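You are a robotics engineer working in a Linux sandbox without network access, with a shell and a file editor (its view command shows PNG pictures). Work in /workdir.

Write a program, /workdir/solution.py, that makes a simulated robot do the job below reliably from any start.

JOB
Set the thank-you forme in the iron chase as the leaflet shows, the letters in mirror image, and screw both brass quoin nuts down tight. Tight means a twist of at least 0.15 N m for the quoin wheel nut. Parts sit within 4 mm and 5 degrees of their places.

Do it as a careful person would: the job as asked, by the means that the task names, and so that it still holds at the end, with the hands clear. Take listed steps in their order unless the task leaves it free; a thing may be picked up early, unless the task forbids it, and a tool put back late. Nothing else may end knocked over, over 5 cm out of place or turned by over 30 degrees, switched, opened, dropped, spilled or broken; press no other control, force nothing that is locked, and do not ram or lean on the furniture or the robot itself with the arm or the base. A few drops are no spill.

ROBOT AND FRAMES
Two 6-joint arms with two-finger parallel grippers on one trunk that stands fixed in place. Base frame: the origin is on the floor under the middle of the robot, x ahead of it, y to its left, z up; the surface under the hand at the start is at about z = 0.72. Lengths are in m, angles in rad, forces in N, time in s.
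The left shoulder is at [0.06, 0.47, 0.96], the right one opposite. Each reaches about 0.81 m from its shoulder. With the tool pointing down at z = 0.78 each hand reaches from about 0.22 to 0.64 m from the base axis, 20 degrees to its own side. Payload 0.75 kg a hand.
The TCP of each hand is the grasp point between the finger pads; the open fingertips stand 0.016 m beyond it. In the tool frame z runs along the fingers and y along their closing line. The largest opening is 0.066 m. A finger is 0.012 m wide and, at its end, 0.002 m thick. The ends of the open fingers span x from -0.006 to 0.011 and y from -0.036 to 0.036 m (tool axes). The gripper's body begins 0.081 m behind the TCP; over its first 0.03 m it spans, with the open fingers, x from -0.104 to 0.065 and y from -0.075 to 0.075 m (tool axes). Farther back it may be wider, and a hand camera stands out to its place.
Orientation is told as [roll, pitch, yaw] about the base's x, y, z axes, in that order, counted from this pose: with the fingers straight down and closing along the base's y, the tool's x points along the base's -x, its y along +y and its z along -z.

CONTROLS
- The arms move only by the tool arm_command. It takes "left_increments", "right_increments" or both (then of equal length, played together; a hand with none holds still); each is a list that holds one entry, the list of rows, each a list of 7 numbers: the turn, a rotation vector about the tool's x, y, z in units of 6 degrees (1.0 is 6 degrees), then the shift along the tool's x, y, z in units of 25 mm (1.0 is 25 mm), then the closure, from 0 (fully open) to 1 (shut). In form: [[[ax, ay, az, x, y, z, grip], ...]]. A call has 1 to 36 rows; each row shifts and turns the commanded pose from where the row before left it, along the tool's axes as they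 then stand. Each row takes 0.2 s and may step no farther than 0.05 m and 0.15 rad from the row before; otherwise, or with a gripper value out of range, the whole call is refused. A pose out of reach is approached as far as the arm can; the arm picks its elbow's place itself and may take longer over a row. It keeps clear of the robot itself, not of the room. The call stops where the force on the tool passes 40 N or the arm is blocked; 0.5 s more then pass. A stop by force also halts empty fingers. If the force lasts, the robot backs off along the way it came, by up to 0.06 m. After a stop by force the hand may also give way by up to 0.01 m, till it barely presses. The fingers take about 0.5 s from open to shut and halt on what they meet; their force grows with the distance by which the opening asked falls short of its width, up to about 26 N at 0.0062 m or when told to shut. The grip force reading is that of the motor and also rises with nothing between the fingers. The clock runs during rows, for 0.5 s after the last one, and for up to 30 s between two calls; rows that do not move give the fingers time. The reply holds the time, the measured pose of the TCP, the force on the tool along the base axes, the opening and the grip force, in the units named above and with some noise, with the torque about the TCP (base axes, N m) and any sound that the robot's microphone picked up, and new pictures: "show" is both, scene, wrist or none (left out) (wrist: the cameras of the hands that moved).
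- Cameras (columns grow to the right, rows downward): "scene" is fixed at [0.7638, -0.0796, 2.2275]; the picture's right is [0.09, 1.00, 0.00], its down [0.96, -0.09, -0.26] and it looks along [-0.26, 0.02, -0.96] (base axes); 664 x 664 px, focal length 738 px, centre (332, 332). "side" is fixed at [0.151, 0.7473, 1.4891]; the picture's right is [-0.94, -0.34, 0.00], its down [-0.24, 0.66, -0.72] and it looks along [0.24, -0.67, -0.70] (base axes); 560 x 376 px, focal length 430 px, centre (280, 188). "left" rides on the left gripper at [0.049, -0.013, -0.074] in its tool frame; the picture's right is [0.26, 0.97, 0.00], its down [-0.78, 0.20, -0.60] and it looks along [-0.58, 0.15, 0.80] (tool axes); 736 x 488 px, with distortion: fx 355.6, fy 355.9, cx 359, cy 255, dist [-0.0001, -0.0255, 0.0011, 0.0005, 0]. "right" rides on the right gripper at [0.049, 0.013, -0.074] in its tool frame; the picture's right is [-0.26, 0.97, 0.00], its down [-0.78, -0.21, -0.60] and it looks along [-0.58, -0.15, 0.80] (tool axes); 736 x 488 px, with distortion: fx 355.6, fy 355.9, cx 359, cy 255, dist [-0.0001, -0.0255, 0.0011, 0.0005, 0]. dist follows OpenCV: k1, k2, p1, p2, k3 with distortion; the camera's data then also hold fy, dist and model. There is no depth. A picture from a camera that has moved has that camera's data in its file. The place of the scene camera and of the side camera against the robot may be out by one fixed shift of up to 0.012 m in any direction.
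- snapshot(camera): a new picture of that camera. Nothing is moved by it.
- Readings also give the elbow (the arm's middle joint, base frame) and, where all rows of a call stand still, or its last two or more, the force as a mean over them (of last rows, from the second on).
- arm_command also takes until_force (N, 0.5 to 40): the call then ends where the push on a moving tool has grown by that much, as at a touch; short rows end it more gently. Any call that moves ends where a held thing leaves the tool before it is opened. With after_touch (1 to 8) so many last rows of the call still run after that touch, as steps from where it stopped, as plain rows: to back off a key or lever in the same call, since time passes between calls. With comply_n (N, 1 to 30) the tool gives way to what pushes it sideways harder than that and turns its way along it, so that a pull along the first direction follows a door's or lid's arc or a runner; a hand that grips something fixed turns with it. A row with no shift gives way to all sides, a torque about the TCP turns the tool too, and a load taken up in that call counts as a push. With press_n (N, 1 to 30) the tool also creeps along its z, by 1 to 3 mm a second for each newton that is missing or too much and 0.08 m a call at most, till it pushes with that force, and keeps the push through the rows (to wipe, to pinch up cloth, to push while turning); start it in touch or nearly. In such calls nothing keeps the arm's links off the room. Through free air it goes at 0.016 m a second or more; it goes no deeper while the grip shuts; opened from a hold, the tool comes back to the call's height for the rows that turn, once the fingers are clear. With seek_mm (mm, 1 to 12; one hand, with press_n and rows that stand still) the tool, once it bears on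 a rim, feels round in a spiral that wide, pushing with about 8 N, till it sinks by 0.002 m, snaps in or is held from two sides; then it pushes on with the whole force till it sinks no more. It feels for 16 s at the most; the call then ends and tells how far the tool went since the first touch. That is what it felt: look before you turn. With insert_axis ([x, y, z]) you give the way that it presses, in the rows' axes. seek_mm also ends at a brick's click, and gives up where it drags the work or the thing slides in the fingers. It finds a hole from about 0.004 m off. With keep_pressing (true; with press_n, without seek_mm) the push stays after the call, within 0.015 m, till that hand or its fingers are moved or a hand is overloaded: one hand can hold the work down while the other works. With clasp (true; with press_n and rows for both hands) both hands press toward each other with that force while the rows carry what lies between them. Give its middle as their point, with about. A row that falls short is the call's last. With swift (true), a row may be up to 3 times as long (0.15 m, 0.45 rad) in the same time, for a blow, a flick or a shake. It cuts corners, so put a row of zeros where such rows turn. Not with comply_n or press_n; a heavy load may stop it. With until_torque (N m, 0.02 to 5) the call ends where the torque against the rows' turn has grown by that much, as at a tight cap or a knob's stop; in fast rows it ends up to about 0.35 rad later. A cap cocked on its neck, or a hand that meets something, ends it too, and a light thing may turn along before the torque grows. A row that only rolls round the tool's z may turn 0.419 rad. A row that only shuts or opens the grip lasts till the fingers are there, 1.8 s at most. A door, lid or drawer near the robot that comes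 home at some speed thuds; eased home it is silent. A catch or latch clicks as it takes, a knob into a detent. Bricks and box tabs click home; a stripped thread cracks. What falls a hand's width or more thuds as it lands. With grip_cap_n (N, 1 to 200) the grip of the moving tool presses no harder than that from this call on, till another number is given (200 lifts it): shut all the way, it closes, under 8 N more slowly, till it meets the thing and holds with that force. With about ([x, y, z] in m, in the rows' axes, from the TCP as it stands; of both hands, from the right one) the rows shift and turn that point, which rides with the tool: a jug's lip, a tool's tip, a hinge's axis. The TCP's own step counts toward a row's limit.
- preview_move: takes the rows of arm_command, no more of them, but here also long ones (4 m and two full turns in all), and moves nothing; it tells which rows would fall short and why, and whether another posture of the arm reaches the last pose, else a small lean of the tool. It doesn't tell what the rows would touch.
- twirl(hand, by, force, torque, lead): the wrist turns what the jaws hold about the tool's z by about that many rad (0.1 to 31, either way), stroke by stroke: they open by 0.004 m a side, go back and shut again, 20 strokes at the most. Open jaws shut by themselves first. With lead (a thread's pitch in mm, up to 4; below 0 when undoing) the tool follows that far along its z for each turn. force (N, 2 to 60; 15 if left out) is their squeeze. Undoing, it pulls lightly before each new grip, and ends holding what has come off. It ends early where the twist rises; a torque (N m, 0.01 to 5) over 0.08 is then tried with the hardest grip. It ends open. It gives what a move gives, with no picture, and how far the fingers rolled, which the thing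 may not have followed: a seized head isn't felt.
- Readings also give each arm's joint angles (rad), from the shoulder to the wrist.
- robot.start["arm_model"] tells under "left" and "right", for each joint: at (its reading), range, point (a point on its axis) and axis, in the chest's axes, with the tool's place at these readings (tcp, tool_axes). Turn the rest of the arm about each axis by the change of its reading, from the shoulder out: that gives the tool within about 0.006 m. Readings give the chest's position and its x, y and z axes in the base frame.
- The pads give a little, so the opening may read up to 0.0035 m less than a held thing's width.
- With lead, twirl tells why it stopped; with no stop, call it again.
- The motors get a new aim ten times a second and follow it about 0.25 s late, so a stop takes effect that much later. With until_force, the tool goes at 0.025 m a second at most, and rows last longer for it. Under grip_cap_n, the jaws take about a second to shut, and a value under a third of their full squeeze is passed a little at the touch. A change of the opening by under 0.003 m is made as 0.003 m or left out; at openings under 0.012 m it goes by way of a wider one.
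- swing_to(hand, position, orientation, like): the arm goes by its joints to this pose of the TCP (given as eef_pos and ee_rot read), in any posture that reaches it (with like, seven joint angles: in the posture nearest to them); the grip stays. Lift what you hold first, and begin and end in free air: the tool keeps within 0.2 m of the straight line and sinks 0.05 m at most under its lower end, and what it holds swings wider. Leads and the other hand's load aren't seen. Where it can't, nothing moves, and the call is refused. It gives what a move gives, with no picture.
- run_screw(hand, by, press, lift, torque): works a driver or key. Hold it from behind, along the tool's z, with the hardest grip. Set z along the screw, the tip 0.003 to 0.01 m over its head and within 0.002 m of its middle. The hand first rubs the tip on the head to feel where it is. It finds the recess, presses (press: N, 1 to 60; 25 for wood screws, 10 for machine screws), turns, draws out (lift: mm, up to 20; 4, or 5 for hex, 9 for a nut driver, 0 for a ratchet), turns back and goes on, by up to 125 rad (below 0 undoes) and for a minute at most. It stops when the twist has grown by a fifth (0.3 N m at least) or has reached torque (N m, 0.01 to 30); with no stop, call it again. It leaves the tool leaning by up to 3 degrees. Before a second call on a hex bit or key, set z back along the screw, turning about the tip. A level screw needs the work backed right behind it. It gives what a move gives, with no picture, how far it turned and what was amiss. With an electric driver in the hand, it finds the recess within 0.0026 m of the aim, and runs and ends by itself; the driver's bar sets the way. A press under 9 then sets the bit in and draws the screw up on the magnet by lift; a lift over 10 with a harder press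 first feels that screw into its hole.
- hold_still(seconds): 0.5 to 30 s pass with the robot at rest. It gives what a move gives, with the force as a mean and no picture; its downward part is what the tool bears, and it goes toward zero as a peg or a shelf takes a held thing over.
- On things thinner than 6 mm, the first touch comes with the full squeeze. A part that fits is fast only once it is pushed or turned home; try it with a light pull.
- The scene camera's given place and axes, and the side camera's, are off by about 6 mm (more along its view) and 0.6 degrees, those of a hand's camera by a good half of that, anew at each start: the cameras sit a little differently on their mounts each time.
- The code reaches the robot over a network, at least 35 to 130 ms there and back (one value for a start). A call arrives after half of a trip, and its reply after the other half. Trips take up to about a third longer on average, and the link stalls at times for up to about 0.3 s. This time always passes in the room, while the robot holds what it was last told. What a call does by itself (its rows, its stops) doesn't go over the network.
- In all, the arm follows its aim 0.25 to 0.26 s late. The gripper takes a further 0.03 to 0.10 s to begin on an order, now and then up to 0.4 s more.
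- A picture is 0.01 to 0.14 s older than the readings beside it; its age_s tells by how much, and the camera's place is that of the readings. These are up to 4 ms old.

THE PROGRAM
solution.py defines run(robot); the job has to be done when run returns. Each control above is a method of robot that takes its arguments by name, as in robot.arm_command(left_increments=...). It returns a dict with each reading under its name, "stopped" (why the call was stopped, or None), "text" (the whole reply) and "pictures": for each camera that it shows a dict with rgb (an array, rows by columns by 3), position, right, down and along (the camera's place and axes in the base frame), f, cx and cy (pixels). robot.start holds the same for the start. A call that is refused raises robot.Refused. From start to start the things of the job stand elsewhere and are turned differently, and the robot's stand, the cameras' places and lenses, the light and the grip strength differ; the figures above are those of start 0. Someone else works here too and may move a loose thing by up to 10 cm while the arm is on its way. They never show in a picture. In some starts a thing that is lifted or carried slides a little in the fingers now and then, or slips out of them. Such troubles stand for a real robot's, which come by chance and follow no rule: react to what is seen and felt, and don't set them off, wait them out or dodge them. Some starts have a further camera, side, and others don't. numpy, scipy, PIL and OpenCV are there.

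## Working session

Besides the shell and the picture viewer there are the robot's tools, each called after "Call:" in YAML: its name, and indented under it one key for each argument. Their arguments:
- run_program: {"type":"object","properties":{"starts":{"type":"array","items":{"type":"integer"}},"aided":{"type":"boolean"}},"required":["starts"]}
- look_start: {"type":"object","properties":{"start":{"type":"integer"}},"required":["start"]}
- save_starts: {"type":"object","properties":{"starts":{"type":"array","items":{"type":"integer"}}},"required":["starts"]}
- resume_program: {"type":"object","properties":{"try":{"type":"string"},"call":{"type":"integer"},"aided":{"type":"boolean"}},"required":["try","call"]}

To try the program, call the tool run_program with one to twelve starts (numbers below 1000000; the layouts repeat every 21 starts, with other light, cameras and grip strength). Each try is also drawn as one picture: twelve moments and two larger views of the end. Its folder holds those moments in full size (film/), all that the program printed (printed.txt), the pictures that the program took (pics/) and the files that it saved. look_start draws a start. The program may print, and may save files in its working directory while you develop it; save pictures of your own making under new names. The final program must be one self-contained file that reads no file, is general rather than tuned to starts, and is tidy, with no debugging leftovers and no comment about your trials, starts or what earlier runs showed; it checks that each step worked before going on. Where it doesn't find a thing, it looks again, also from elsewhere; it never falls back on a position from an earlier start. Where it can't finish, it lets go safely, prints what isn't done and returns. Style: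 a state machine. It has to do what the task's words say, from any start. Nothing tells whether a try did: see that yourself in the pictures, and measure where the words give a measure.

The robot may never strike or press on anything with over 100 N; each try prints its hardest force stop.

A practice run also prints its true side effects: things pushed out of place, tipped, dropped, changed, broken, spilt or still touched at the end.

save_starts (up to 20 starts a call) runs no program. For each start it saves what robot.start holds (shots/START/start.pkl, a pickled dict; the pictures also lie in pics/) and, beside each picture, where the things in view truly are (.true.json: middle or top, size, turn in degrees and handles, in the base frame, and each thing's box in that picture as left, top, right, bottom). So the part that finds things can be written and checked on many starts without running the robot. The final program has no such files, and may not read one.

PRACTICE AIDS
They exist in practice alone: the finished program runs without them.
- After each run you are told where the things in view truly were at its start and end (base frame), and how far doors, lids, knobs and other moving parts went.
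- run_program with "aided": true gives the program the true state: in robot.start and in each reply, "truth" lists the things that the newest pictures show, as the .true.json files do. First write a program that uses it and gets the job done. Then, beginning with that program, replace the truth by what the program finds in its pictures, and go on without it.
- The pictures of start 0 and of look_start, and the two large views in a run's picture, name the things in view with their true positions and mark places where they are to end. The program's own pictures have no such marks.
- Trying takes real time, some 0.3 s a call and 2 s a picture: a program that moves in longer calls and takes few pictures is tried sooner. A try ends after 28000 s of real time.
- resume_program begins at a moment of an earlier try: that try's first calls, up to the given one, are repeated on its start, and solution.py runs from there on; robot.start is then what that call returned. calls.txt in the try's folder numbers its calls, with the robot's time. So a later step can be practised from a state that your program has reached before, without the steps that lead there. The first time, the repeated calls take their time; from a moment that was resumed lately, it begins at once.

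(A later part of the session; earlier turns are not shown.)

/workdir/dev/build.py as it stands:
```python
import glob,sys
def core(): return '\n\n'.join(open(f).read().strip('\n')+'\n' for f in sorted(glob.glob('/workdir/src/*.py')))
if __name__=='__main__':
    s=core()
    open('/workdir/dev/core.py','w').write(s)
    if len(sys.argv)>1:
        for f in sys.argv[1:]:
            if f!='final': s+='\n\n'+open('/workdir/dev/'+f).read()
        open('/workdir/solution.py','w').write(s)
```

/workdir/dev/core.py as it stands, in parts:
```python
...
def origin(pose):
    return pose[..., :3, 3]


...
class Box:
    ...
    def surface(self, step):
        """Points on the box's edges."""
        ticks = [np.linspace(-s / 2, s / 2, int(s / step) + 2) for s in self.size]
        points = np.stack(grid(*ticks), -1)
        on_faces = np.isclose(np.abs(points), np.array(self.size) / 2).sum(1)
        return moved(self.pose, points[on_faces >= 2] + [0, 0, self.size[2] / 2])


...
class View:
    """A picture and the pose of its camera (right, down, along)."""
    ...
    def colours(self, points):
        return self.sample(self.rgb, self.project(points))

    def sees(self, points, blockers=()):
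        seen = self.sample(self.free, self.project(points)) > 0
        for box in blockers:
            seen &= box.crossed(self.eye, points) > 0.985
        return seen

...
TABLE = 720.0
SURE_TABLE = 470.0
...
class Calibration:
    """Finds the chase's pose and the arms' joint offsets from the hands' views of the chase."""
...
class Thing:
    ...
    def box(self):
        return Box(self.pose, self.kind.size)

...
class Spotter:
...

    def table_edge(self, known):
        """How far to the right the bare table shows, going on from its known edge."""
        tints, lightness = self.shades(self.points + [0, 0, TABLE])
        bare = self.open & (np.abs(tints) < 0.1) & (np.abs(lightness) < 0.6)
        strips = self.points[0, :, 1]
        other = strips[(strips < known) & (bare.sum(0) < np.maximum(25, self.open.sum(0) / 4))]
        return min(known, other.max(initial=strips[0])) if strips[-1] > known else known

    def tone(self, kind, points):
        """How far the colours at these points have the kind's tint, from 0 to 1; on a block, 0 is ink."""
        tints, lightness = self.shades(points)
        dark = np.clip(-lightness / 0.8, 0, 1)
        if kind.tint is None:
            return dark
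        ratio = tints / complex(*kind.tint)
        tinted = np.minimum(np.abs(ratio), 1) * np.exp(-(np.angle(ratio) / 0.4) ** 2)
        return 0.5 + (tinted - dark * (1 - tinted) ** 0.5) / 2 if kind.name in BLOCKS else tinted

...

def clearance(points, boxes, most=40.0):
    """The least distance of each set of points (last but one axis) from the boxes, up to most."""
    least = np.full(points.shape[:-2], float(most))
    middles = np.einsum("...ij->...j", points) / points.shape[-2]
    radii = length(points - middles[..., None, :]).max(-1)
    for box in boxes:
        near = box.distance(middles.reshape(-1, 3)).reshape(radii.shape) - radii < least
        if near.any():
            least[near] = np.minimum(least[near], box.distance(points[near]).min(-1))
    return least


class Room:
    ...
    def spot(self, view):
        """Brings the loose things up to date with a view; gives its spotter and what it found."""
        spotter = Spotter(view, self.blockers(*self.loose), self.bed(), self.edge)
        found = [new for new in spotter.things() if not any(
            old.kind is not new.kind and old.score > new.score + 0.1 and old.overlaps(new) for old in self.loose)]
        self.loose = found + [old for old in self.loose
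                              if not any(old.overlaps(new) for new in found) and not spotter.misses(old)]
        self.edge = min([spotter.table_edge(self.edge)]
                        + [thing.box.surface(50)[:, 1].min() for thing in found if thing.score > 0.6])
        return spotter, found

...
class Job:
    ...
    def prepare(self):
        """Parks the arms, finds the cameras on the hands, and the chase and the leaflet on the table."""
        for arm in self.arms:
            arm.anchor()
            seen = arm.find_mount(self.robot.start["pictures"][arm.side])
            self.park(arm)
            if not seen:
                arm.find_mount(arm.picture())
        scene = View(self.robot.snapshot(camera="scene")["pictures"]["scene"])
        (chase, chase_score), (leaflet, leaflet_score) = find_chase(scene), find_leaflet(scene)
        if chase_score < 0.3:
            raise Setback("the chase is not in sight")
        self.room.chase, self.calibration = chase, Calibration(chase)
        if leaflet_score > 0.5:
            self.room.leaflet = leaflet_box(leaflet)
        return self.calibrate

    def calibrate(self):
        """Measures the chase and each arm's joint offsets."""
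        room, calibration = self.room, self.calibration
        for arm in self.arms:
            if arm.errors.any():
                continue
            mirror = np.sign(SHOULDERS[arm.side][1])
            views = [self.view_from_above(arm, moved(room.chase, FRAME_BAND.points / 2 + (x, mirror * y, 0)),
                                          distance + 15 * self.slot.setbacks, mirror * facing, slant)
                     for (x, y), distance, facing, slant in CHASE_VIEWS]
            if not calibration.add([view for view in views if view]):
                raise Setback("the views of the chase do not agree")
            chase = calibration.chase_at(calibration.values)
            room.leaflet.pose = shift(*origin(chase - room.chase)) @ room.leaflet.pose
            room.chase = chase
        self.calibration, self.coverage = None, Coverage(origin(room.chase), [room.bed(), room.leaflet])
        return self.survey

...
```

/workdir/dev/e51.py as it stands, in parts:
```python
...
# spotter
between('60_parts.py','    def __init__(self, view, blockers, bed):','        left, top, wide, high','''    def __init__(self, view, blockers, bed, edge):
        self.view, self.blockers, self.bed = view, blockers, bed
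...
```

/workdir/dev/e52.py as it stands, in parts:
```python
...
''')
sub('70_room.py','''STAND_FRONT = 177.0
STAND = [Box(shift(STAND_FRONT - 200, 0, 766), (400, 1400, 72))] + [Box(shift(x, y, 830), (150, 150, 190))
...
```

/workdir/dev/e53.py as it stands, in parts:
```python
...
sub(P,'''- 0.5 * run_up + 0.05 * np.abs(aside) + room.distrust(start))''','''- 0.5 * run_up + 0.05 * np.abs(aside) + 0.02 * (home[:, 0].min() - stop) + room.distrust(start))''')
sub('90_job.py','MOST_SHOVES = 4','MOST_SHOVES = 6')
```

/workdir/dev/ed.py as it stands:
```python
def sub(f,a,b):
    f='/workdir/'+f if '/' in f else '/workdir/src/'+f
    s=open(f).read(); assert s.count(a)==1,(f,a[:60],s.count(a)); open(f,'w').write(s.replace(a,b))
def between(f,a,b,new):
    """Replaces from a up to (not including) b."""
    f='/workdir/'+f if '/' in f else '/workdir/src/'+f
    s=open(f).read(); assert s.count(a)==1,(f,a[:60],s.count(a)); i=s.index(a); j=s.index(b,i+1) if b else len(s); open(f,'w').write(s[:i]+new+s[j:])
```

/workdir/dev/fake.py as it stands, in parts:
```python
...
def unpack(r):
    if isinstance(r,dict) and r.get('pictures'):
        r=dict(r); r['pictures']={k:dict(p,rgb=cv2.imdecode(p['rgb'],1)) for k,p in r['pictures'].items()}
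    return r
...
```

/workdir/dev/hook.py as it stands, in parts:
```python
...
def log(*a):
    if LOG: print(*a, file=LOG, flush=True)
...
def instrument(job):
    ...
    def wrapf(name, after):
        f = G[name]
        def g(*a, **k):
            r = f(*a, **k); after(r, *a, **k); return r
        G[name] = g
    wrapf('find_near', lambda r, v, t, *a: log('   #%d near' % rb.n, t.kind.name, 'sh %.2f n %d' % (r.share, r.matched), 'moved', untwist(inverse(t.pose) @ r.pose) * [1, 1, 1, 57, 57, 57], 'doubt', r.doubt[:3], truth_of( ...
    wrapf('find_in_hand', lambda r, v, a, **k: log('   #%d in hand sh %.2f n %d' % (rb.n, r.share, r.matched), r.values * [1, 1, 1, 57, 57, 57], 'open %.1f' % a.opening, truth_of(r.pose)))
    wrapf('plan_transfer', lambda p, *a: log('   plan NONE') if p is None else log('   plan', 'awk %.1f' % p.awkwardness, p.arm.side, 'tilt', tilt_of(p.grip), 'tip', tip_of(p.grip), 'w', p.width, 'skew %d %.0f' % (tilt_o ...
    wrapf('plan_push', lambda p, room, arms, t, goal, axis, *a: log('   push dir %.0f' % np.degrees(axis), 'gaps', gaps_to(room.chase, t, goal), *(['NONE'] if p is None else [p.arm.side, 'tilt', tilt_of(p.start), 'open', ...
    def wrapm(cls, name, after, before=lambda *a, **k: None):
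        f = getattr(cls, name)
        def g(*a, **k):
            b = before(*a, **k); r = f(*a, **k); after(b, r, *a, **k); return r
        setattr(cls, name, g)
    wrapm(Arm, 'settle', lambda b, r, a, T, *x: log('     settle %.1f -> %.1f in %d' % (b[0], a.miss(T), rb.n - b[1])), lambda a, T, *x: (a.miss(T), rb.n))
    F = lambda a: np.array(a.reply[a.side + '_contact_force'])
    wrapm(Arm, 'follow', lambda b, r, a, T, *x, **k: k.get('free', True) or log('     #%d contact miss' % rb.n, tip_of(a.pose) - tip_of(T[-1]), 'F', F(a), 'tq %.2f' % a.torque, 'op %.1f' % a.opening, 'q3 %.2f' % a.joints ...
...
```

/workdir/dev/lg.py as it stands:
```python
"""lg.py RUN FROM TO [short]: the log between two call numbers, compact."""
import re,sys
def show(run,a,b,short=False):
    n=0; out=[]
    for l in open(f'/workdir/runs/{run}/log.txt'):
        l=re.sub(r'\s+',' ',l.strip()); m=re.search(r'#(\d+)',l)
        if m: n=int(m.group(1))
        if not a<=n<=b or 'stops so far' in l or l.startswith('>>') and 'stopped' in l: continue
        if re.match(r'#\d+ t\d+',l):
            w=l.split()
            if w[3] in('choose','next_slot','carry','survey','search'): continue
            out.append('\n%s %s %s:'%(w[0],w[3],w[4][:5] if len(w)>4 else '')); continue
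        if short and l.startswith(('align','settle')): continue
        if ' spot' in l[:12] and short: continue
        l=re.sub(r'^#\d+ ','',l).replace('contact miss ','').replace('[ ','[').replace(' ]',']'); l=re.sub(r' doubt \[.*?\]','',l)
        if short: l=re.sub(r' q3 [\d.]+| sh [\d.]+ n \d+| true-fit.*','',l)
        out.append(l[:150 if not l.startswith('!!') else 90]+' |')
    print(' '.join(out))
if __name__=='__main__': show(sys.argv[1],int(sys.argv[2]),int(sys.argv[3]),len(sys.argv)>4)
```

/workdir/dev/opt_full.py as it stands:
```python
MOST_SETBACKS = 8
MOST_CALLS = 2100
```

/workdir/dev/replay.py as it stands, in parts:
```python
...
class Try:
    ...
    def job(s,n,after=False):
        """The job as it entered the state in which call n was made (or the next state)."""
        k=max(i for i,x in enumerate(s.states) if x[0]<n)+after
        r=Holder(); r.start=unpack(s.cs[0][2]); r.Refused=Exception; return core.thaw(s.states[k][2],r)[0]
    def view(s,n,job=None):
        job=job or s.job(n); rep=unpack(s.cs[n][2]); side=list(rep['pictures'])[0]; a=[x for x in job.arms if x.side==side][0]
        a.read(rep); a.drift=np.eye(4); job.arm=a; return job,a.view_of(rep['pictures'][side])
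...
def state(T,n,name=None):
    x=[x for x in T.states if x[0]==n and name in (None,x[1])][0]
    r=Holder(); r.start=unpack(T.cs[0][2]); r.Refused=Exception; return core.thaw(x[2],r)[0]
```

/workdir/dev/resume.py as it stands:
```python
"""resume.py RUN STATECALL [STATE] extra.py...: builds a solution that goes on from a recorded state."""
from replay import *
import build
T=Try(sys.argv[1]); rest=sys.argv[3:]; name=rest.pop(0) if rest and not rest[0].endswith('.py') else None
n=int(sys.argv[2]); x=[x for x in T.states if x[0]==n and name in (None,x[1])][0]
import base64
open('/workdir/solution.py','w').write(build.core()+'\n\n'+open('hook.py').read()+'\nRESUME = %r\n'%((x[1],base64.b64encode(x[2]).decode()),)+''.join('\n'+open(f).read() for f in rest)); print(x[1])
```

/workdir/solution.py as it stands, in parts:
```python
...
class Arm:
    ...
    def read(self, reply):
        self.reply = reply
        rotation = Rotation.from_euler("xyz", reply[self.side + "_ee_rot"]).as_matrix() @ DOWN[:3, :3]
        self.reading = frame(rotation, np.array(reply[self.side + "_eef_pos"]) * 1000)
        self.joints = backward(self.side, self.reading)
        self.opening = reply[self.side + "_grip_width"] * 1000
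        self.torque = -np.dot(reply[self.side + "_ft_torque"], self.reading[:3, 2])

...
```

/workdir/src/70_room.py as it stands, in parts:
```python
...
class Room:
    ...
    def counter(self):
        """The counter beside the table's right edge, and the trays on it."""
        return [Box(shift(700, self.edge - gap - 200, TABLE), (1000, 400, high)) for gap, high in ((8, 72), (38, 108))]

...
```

View /workdir/tmp/a.png

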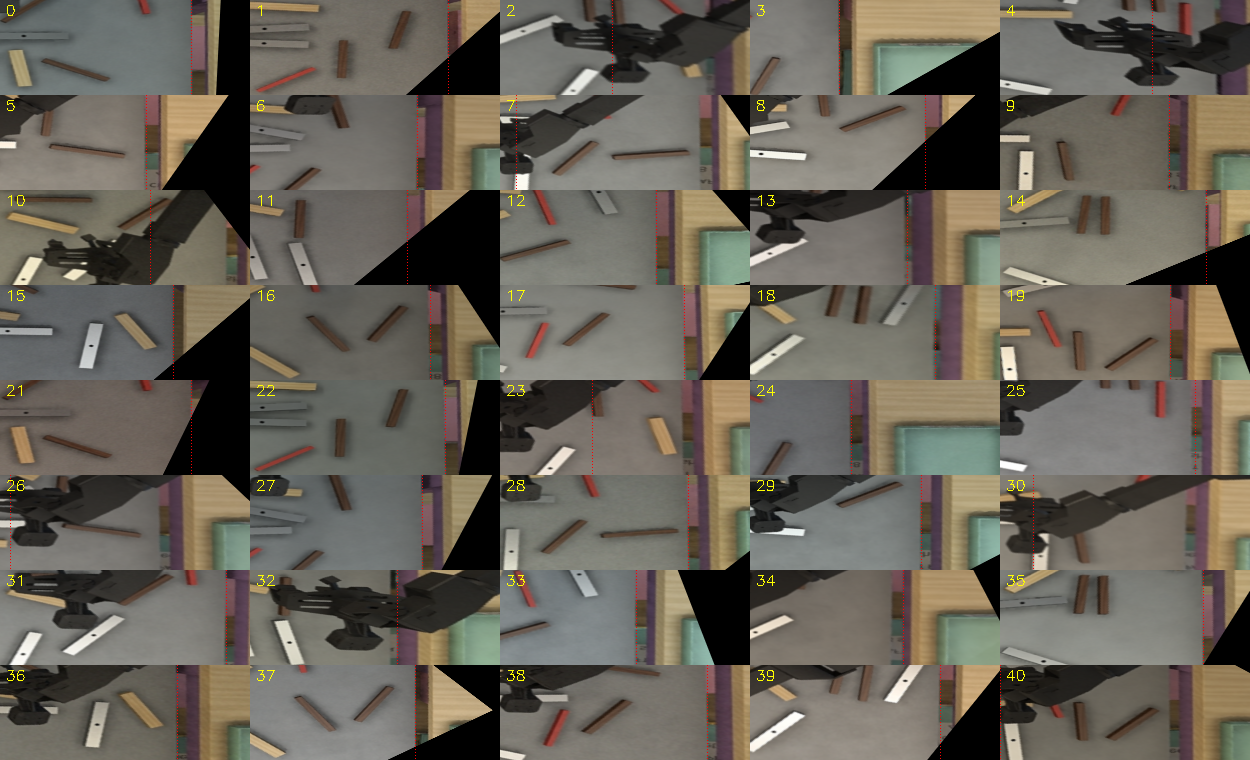

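```bash
cd /workdir/dev; export OMP_NUM_THREADS=1 OPENBLAS_NUM_THREADS=1; cat > e55.py <<'EOF'
from ed import *
between('60_parts.py','    def table_edge(self, known):','    def tone(self, kind, points):','')
sub('70_room.py','''        self.edge = min([spotter.table_edge(self.edge)]
                        + [thing.box.surface(50)[:, 1].min() for thing in found if thing.score > 0.6])
''','''        self.edge = min([self.edge] + [thing.box.surface(50)[:, 1].min() - 10 for thing in found if thing.score > 0.6])
''')
sub('70_room.py','''def clearance(points''','''def find_edge(view):
    """How far to the right a view of the whole table shows it bare."""
    x, y = np.meshgrid(np.arange(380, 760, 4), np.arange(-300, -800, -2), indexing="ij")
    points = np.stack([x, y, np.full_like(x, TABLE)], -1)
    shades, seen = np.log(view.colours(points) + 10), view.sees(points)
    shades -= np.median(shades[y > -SURE_TABLE], 0)
    bare = seen & (np.ptp(shades, axis=-1) < 0.12) & (np.abs(shades[..., 1]) < 0.5)
    return y[0, (bare.sum(0) < np.maximum(seen.sum(0) / 4, 5)) & (y[0] < -SURE_TABLE)].max(initial=y.min())


def clearance(points''')
sub('90_job.py','''        self.room.chase, self.calibration = chase, Calibration(chase)
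''','''        self.room.chase, self.room.edge, self.calibration = chase, find_edge(scene), Calibration(chase)
''')
sub('90_job.py','''            room.chase = chase
        self.calibration''','''            room.edge += origin(chase - room.chase)[1]
            room.chase = chase
        self.calibration''')
EOF
python e55.py; python build.py; cat > t76.py <<'EOF'
from replay import *
from core import *
import glob
for run in sorted(glob.glob('../runs/01[78]_start*')):
    run=run.split('/')[-1]; T=Try(run); n=[i for i,c in enumerate(T.cs) if c[0]=='snapshot']
    if not n or not any(x[1]=='survey' for x in T.states): continue
    v=View(unpack(T.cs[n[0]][2])['pictures']['scene']); e=find_edge(v); a=state(T,*[x[:2] for x in T.states if x[1]=='calibrate'][0]); b=state(T,*[x[:2] for x in T.states if x[1]=='survey'][0])
    print(run,e,round(e+origin(b.room.chase-a.room.chase)[1]),end=' | ')
EOF
python t76.py
```

```text
017_start0 -682 -692 | 017_start1 -696 -699 | 017_start10 -754 -743 | 017_start11 -614 -591 | 017_start12 -612 -597 | 017_start13 -614 -608 | 017_start19 -640 -642 | 017_start2 -716 -707 | 017_start4 -734 -714 | 017_start6 -634 -636 | 017_start8 -650 -635 | 017_start9 -638 -639 | 018_start0 -682 -691 | 018_start1 -696 -699 | 018_start12 -612 -596 | 018_start14 -712 -698 | 018_start15 -646 -637 | 018_start16 -660 -646 | 018_start17 -668 -685 | 018_start3 -478 -486 | 018_start4 -734 -713 | 018_start5 -592 -586 | 018_start7 -704 -695 | 018_start8 -650 -636 | 
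```

```bash
cd /workdir/dev; export OMP_NUM_THREADS=1 OPENBLAS_NUM_THREADS=1; python - <<'EOF'
from ed import *
sub('70_room.py','((8, 72), (38, 108))','((0, 72), (30, 108))')
EOF
python build.py; cat > opt_res.py <<'EOF'
MOST_SETBACKS = 8
MOST_CALLS = 90
def before(job): job.room.edge = -690
EOF
python resume.py 018_start4 827 grasp opt_res.py; sed -n 820,830p ../runs/018_start4/calls.txt | cut -c1-100
```

```text
grasp
820 1743.6 s swing_to
821 1744.4 s arm_command
822 1746.3 s arm_command
823 1747.1 s arm_command
824 1756.1 s arm_command
825 1757.9 s arm_command
826 1758.7 s swing_to
827 1759.7 s arm_command
828 1765.0 s arm_command
829 1765.8 s swing_to
830 1766.5 s arm_command
```

Call:
resume_program:
  try: "018_start4"
  call: 827
  aided: true

```text
start 4: the program ran to its end; ended at 1760 s after 0 calls; force stops 0; side effects: none; picture: runs/020_start4/film.png
truly, at the start (base frame, m): wood letter o block middle [0.329, -0.01, 0.732], turned -111.0 degrees; wood letter t block middle [0.201, 0.087, 0.732], turned 93.0 degrees; wood heart ornament middle [0.53, 0.239, 0.732], turned 120.0 degrees; wood letter n block middle [0.465, 0.365, 0.732], turned -143.0 degrees; wood letter u block middle [0.317, 0.061, 0.732], turned 152.0 degrees; wood letter k block middle [0.468, 0.434, 0.732], turned -69.0 degrees; wood letter a block middle [0.312, 0.303, 0.732], turned -58.0 degrees; wood heart ornament middle [0.621, 0.236, 0.732], turned 6.0 degrees; wood letter h block middle [0.323, 0.413, 0.732], turned -58.0 degrees; wood letter y block middle [0.649, 0.426, 0.732], turned -180.0 degrees; wide furniture block middle [0.298, -0.288, 0.727], turned -59.0 degrees; wide furniture block middle [0.435, -0.325, 0.727], turned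 -89.0 degrees; narrow furniture block middle [0.348, -0.511, 0.727], turned 88.0 degrees; narrow furniture block middle [0.354, -0.568, 0.727], turned 87.0 degrees; reglet strip middle [0.468, -0.623, 0.727], turned 0.0 degrees; quoin bar middle [0.307, -0.413, 0.727], turned -166.0 degrees
truly, at the end (base frame, m): wood letter o block middle [0.467, -0.061, 0.738], turned 90.0 degrees; wood letter t block middle [0.521, -0.12, 0.738], turned -90.0 degrees; wood heart ornament middle [0.467, -0.003, 0.738], turned -90.0 degrees; wood letter n block middle [0.521, -0.031, 0.738], turned 90.0 degrees; wood letter u block middle [0.467, -0.031, 0.738], turned -90.0 degrees; wood letter k block middle [0.521, -0.002, 0.738], turned -90.0 degrees; wood letter a block middle [0.521, -0.062, 0.738], turned -90.0 degrees; wood heart ornament middle [0.467, -0.119, 0.738], turned -90.0 degrees; wood letter h block middle [0.521, -0.093, 0.738], turned 90.0 degrees; wood letter y block middle [0.467, -0.091, 0.738], turned -90.0 degrees; wide furniture block middle [0.556, -0.061, 0.733], turned -90.0 degrees; wide furniture block middle [0.433, -0.061, 0.733], turned -90.0 degrees; narrow furniture block middle [0.494, 0.019, 0.733], turned -90.0 degrees; narrow furniture block middle [0.494, -0.141, 0.733], turned -90.0 degrees; reglet strip middle [0.494, -0.061, 0.733], turned 90.0 degrees; quoin bar middle [0.307, -0.413, 0.727], turned -166.0 degrees
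Traceback (most recent call last):
  File "solution.py", line 2286, in run
    while state and robot.n < G.get('MOST_CALLS', 2600): state = job.step(state)
                                                                 ~~~~~~~~^^^^^^^
  File "solution.py", line 2269, in logged
    return step(state)
  File "solution.py", line 1707, in step
    return state()
  File "solution.py", line 1924, in grasp
    self.stroke = plan_shove(room, self.arms, thing)
                  ~~~~~~~~~~^^^^^^^^^^^^^^^^^^^^^^^^
  File "solution.py", line 1589, in plan_shove
    return next(filter(None, pushes), None)
  File "solution.py", line 1587, in <genexpr>
    pushes = (plan_push(room, arms, thing, goal, direction, off_middle=offset)
              ~~~~~~~~~^^^^^^^^^^^^^^^^^^^^^^^^^^^^^^^^^^^^^^^^^^^^^^^^^^^^^^^
  File "solution.py", line 2244, in g
    r = f(*a, **k); after(r, *a, **k); return r
                    ~~~~~^^^^^^^^^^^^
TypeError: instrument.<locals>.<lambda>() got an unexpected keyword argument 'off_middle'
```

```bash
cd /workdir/dev; export OMP_NUM_THREADS=1 OPENBLAS_NUM_THREADS=1; sed -i "s/lambda p, room, arms, t, goal, axis, \*a: log/lambda p, room, arms, t, goal, axis, *a, **k: log/" hook.py; python resume.py 018_start4 827 grasp opt_res.py
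```

```text
grasp
```

Call:
resume_program:
  try: "018_start4"
  call: 827
  aided: true

```text
start 4: the program ran to its end; ended at 1954 s after 92 calls; force stops 0; side effects: fm nut0 is still touched; picture: runs/021_start4/film.png
truly, at the start (base frame, m): wood letter o block middle [0.329, -0.01, 0.732], turned -111.0 degrees; wood letter t block middle [0.201, 0.087, 0.732], turned 93.0 degrees; wood heart ornament middle [0.53, 0.239, 0.732], turned 120.0 degrees; wood letter n block middle [0.465, 0.365, 0.732], turned -143.0 degrees; wood letter u block middle [0.317, 0.061, 0.732], turned 152.0 degrees; wood letter k block middle [0.468, 0.434, 0.732], turned -69.0 degrees; wood letter a block middle [0.312, 0.303, 0.732], turned -58.0 degrees; wood heart ornament middle [0.621, 0.236, 0.732], turned 6.0 degrees; wood letter h block middle [0.323, 0.413, 0.732], turned -58.0 degrees; wood letter y block middle [0.649, 0.426, 0.732], turned -180.0 degrees; wide furniture block middle [0.298, -0.288, 0.727], turned -59.0 degrees; wide furniture block middle [0.435, -0.325, 0.727], turned -89.0 degrees; narrow furniture block middle [0.348, -0.511, 0.727], turned 88.0 degrees; narrow furniture block middle [0.354, -0.568, 0.727], turned 87.0 degrees; reglet strip middle [0.468, -0.623, 0.727], turned 0.0 degrees; quoin bar middle [0.307, -0.413, 0.727], turned -166.0 degrees
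truly, at the end (base frame, m): wood letter o block middle [0.467, -0.061, 0.738], turned 90.0 degrees; wood letter t block middle [0.521, -0.12, 0.738], turned -90.0 degrees; wood heart ornament middle [0.467, -0.003, 0.738], turned -90.0 degrees; wood letter n block middle [0.521, -0.031, 0.738], turned 90.0 degrees; wood letter u block middle [0.467, -0.031, 0.738], turned -90.0 degrees; wood letter k block middle [0.521, -0.002, 0.738], turned -90.0 degrees; wood letter a block middle [0.521, -0.062, 0.738], turned -90.0 degrees; wood heart ornament middle [0.467, -0.119, 0.738], turned -90.0 degrees; wood letter h block middle [0.521, -0.093, 0.738], turned 90.0 degrees; wood letter y block middle [0.467, -0.091, 0.738], turned -90.0 degrees; wide furniture block middle [0.556, -0.061, 0.733], turned -90.0 degrees; wide furniture block middle [0.433, -0.061, 0.733], turned -90.0 degrees; narrow furniture block middle [0.494, 0.019, 0.733], turned -90.0 degrees; narrow furniture block middle [0.494, -0.141, 0.733], turned -90.0 degrees; reglet strip middle [0.494, -0.061, 0.733], turned 90.0 degrees; quoin bar middle [0.479, -0.164, 0.733], turned 180.0 degrees
to do 2
```

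```bash
cd /workdir/dev; python lg.py $(ls ../runs | tail -1) 0 100 | cut -c1-700
```

```text
#0 grasp quoin: plan NONE | push dir 200 gaps [-98.4 -36.6] right tilt 41 open 0 stroke 43.7 | 
#0 shove quoin: settle 1.8 -> 1.8 in 0 | [-0.2 0.5 -0.8] F [-13.9 -3.1 5.4] tq 0.04 op 0.0 q3 0.83 | [2.5 3.2 4.9] F [13.3 3.1 -5.5] tq 0.10 op 0.0 q3 1.19 | [0. 0.8 -0.4] F [-12.1 -2.7 2.9] tq 0.05 op 0.0 q3 1.12 | 
#6 inspect quoin: spot quo:0.98 edge -690 | 
#9 grasp quoin: plan NONE | push dir 201 gaps [-70. -26.8] right tilt 28 open 56 stroke 80.0 | 
#9 shove quoin: settle 0.4 -> 0.4 in 0 | [0.7 1.5 1.5] F [-8.4 -1.6 3.4] tq 0.01 op 55.4 q3 0.74 | [2.7 2.1 3.1] F [12.2 5.4 -4.4] tq 0.08 op 55.4 q3 1.37 | [0.3 -1.8 -0.6] F [-10.4 -3.1 2.7] tq -0.01 op 55.4 q3 1.32 | 
#15 inspect quoin: spot quo:0.99 edge -690 | 
#18 grasp quoin: plan awk 0.2 right tilt 0 tip [0. 0. 6.5] w 26 gap [0. 0.] 404.5 -61.2 734.5 90.0d | near quoin sh 1.00 n 124 moved [0.5 0.1 -0.1 0. -0. 0.1] | settle 1.6 -> 1.6 in 0 | [0.2 1.1 1.] F [-4.8 -2.5 3.] tq -0.01 op 38.6 q3 0.76 | settle 1.5 -> 1.5 in 0 | in hand sh 0.99 n 106 [0.2 0.1 -0.1 0. 0. -0.2] open 25.5 | in hand sh 0.98 n 105 [0. -0. -0.1 0. -0.1 0.] open 25.5 | 
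#30 seat_quoin quoin: in hand sh 0.89 n 96 [0.1 -0. 0.1 -0. 0.2 -0.1] open 25.5 | align [-0.1 0.1 -0.1] | settle 3.1 -> 1.7 in 3 | [0.4 -0.1 0.3] F [-1.1 -1. 1.7] tq -0.03 op 25.5 q3 1.20 | 
#36 sink_quoin quoin: [0.1 0.4 -1.] F [0.4 2.1 -4.2] tq 0.04 op 25.5 q3 1.21 | [-0.8 -1.2 -0.9] F [-6.8 -8. 0.9] tq -0.03 op 25.5 q3 1.21 | in hand sh 0.94 n 101 [-0. 0. 0. -0. -0.1 0.] open 25.5 | align [0. 0.1 0.] | 
#41 check_quoin quoin: align [0.1 0.1 -0.1] | near quoin sh 1.00 n 109 moved [-0.1 0.2 0.3 0. 0. 0.] | 
#43 inspect quoin: spot quo:0.92 edge -690 | 
#46 grasp quoin: plan awk 0.0 right tilt 0 tip [0. 0. 6.5] w 26 gap [0. 0.] 479.6 -162.7 734.5 -0.0d | near quoin sh 1.00 n 120 moved [0.3 -0.2 0. -0. 0. 0.] true-fit [-1.3 0.2] z-0.0 -0.4d | settle 1.5 -> 1.5 in 0 | [-0.4 -0.4 0.3] F [-4.3 -0.1 2.7] tq 0.05 op 38.0 q3 2.47 | settle 0.7 -> 0.7 in 0 | in hand sh 1.00 n 107 [-0.2 0. 0.2 -0. 0.1 -0.1] open 25.5 true-fit [-1.5 0.2] z-0.2 -0.1d | in hand sh 0.94 n 101 [0. 0. -0.1 0. -0. -0.] open 25.5 true-fit [-1.6 -0.2] z-0.1 -0.2d | 
#57 seat_quoin quoin: in hand sh 1.00 n 107 [-0.1 0. 0.1 -0. 0.1 -0.] open 25.5 true-fit [-0.1 -0.9] z-0.6 -0.1d | align [-0.1 0.1 -0.] | settle 3.1 -> 2.5 in 3 | [1.5 -0.8 -1.4] F [-1.7 -1.6 1.] tq -0.02 op 25.5 q3 1.27 | 
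#63 sink_quoin quoin: [-0.4 -0.5 -1.] F [12.2 9.1 -6.9] tq -0.00 op 25.5 q3 1.28 | [0.9 0.2 0.9] F [-6.8 -5.4 4.8] tq 0.04 op 25.5 q3 1.27 | in hand sh 0.95 n 102 [-0.4 -0. -0.3 -0.1 5.5 -0.1] open 25.5 true-fit [-0.2 -0.6] z-7.9 0.1d | align [0. -0.1 0.1] | [0.3 -0.3 -1.4] F [11. 7.5 -6.9] tq -0.03 op 25.5 q3 1.37 | [-0.4 -0.9 -0.1] F [-5.6 -4.6 3.6] tq -0.01 op 25.5 q3 1.38 | in hand sh 1.00 n 107 [-0.2 0. 0.2 -0. -0.1 0.] open 25.5 true-fit [0. -1.4] z0.4 -0.1d | align [0. -0.2 0.1] | 
#71 check_quoin quoin: align [-0.2 0.1 -0.1] | near quoin sh 1.00 n 109 moved [-0.8 -0.4 0.1 -0. 0. -0.3] true-fit [0.2 -0.9] z-0.1 0.3d | 
#73 inspect nut: spot nut:0.93 L:0.66 nut:0.54 E:0.48 edge -690 | 
#77 grasp nut: plan awk 2.7 left tilt 19 tip [-1.2 0.7 3.1] w 24 gap [0. 0.] 404.5 -61.2 745.0 180.0d | near nut sh 1.00 n 48 moved [-0.3 0.1 -0. 0. -0. 0.] | settle 2.3 -> 2.3 in 0 | [-1.2 1.7 0.2] F [-5.8 6.7 4.3] tq -0.03 op 36.0 q3 1.22 | settle 2.1 -> 2.3 in 2 | in hand sh 1.00 n 39 [-0.5 0.1 0.4 -0. -0.1 -0.] open 22.6 | in hand sh 1.00 n 39 [-0.1 -0. 0.2 -0. -0.6 0.] open 22.6 | !! #92 to do 2 |
```

```bash
cd /workdir/dev; export OMP_NUM_THREADS=1 OPENBLAS_NUM_THREADS=1; cat > opt_res.py <<'EOF'
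MOST_SETBACKS = 8
MOST_CALLS = 80
def before(job): job.room.edge = -490
EOF
python resume.py 018_start3 604 recover opt_res.py
```

```text
recover
```

Call:
resume_program:
  try: "018_start3"
  call: 604
  aided: false

```text
start 3: the program ran to its end; ended at 1464 s after 80 calls; force stops 0; side effects: none; picture: runs/022_start3/film.png
truly, at the start (base frame, m): wood letter o block middle [0.357, 0.397, 0.732], turned -16.0 degrees; wood letter t block middle [0.562, 0.378, 0.732], turned 121.0 degrees; wood heart ornament middle [0.281, 0.2, 0.732], turned -127.0 degrees; wood letter n block middle [0.38, 0.318, 0.732], turned -64.0 degrees; wood letter u block middle [0.246, 0.37, 0.732], turned 139.0 degrees; wood letter k block middle [0.479, 0.408, 0.732], turned -114.0 degrees; wood letter a block middle [0.392, 0.589, 0.732], turned 129.0 degrees; wood heart ornament middle [0.584, 0.479, 0.732], turned -11.0 degrees; wood letter h block middle [0.624, 0.355, 0.732], turned 88.0 degrees; wood letter y block middle [0.271, 0.462, 0.732], turned -113.0 degrees; wide furniture block middle [0.401, -0.117, 0.727], turned -8.0 degrees; wide furniture block middle [0.289, 0.006, 0.727], turned 38.0 degrees; narrow furniture block middle [0.301, -0.39, 0.727], turned 53.0 degrees; narrow furniture block middle [0.686, -0.339, 0.727], turned 108.0 degrees; reglet strip middle [0.409, -0.255, 0.727], turned -51.0 degrees; quoin bar middle [0.597, -0.042, 0.727], turned -167.0 degrees
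truly, at the end (base frame, m): wood letter o block middle [0.463, 0.139, 0.738], turned -90.0 degrees; wood letter t block middle [0.521, 0.078, 0.738], turned -90.0 degrees; wood heart ornament middle [0.465, 0.197, 0.738], turned -90.0 degrees; wood letter n block middle [0.521, 0.169, 0.738], turned -90.0 degrees; wood letter u block middle [0.463, 0.169, 0.738], turned -90.0 degrees; wood letter k block middle [0.521, 0.198, 0.738], turned -90.0 degrees; wood letter a block middle [0.521, 0.137, 0.738], turned -90.0 degrees; wood heart ornament middle [0.584, 0.479, 0.732], turned -11.0 degrees; wood letter h block middle [0.521, 0.105, 0.738], turned 90.0 degrees; wood letter y block middle [0.465, 0.109, 0.738], turned -91.0 degrees; wide furniture block middle [0.556, 0.138, 0.733], turned -90.0 degrees; wide furniture block middle [0.289, 0.006, 0.727], turned 38.0 degrees; narrow furniture block middle [0.493, 0.219, 0.733], turned 90.0 degrees; narrow furniture block middle [0.686, -0.339, 0.727], turned 108.0 degrees; reglet strip middle [0.494, 0.138, 0.733], turned -90.0 degrees; quoin bar middle [0.597, -0.042, 0.727], turned -167.0 degrees
to do 8
```

```bash
cd /workdir/dev; python lg.py $(ls ../runs | tail -1) 0 100 | cut -c1-700
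```

```text
#0 recover Y: 
#3 inspect Y: spot E:0.54 edge -490 | spot Y:0.80 edge -490 | 
#9 grasp Y: plan awk 22.2 left tilt 44 tip [-3.9 0. 8.] w 28 skew 11 17 staged 279.0 220.0 720.0 -67.5d | near Y sh 0.92 n 58 moved [0.2 -0.4 -0.1 0. -0. -0.1] | settle 1.5 -> 1.5 in 0 | [1.7 -0.1 0.3] F [3.4 -0.2 2.5] tq 0.04 op 48.7 q3 2.35 | settle 1.8 -> 1.8 in 0 | in hand sh 0.57 n 54 [-0.5 -0.5 0.8 0.3 0.3 -0.3] open 27.3 | in hand sh 0.61 n 57 [-0.2 0.2 0.2 0.4 -0.3 0.1] open 27.3 | 
#21 stage Y: in hand sh 0.67 n 63 [0. -0. -0. 0.3 0.3 0.1] open 27.3 | [-0.7 0.2 0.6] F [-4.6 5.4 4.9] tq 0.02 op 27.3 q3 1.52 | 
#25 inspect Y: spot Y:0.85 edge -490 | 
#28 grasp Y: plan awk 0.0 left tilt 0 tip [0. 0. 8.] w 42 gap [9. 5.] 453.1 106.0 726.0 -0.0d | near Y sh 0.97 n 61 moved [-0.1 -0.5 -0.1 -0. -0. -0.1] | settle 2.6 -> 0.3 in 1 | [0.8 -0.9 0.9] F [-4.4 4.5 2.2] tq -0.09 op 53.9 q3 2.17 | settle 1.5 -> 1.5 in 0 | in hand sh 0.95 n 95 [0.7 0.1 -0.8 -0. -0.1 0.] open 40.9 | in hand sh 0.94 n 94 [0.4 0.1 -0.7 -0. 0.2 -0.2] open 40.9 | 
#40 set_down Y: in hand sh 0.91 n 91 [0. -0. 0. -0.1 0.1 0.1] open 40.9 | align [-0.4 -0.1 0.4] | settle 0.5 -> 0.5 in 0 | [0.3 -0. -0.2] F [1.6 -1.3 3.1] tq 0.08 op 40.9 q3 1.18 | 
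#45 nudge Y: align [0.2 0.3 -0.1] | near Y sh 0.97 n 61 moved [-0. -0.5 -0.1 -0. -0. 0.3] | push dir -0 gaps [8.8 5.6] left tilt 7 open 0 stroke 17.8 | settle 1.8 -> 1.8 in 0 | [1.1 -0.9 0.7] F [-4.7 6.6 3.1] tq 0.02 op 0.0 q3 1.43 | [-3.7 -1.9 -0.6] F [-11.1 8.8 2.9] tq -0.05 op 0.0 q3 1.37 | [1.1 0.8 -0.9] F [9.9 -9.9 -5.3] tq 0.07 op 0.0 q3 1.41 | 
#54 nudge Y: align [-0.5 0.1 0.2] | near Y sh 0.98 n 62 moved [9. -0.2 -0.1 -0. -0. 0.] | near Y sh 0.98 n 62 moved [0.2 -0.2 -0.1 -0. -0. 0.] | push dir 90 gaps [-0.2 5.9] left tilt 9 open 16 stroke 15.9 | settle 4.7 -> 1.1 in 1 | [0.7 -0.4 -0.9] F [-4.6 5. 3.7] tq 0.03 op 16.2 q3 0.90 | [-0.4 -4.7 1.8] F [12.4 -13.6 -5.2] tq 0.06 op 16.2 q3 1.01 | [-0.8 -0.6 -1.3] F [-10.8 12.5 3.1] tq -0.06 op 16.2 q3 0.95 | 
#63 nudge Y: align [-0.4 -0.5 0.1] | near Y sh 1.00 n 63 moved [-1.6 5.7 -0.1 -0. 0. -0.5] | near Y sh 1.00 n 63 moved [-1.6 -0.2 -0.1 -0. 0. -0.5] | push dir -0 gaps [1.5 0.4] left tilt 7 open 0 stroke 12.5 | settle 2.6 -> 1.3 in 1 | [-0.9 1.9 -0.9] F [-4.6 6.3 4.5] tq 0.04 op 0.0 q3 1.43 | [-5.8 -1.5 -1.7] F [-14. 11.3 5.5] tq 0.09 op 0.0 q3 1.38 | [0.4 -0.9 1.5] F [9.7 -10.1 -6.] tq 0.05 op 0.0 q3 1.42 | 
#72 nudge Y: align [-0.7 0.1 0.2] | near Y sh 0.98 n 62 moved [1.6 -1.6 -0.1 -0. -0. 0.5] | near Y sh 0.98 n 62 moved [0.1 -1.6 -0.1 -0. -0. 0.5] | push dir 90 gaps [-0.2 1.8] left tilt 9 open 16 stroke 13.8 | settle 0.9 -> 0.9 in 0 | [-0.2 -0. -0.2] F [-6.5 6. 4.] tq -0.06 op 16.5 q3 0.94 | [-1.1 -6.2 3.3] F [12. -16.6 -5.] tq -0.07 op 16.5 q3 1.02 | [-0.8 -0.2 -1.7] F [-9.6 12. 3.2] tq -0.03 op 16.5 q3 0.95 | !! #80 to do 8 |
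```

```bash
cd /workdir/dev; export OMP_NUM_THREADS=1 OPENBLAS_NUM_THREADS=1; python build.py hook.py opt_full.py; python -c "import ast;ast.parse(open('/workdir/solution.py').read())"; grep -c RESUME\ = ../solution.py; rm -rf ../tmp/src_v5; cp -r ../src ../tmp/src_v5; df -h /workdir | tail -1; ls ../runs | tail -3
```

```text
0
/dev/vda        252G  9.9G   72G  13% /
020_start4
021_start4
022_start3
```

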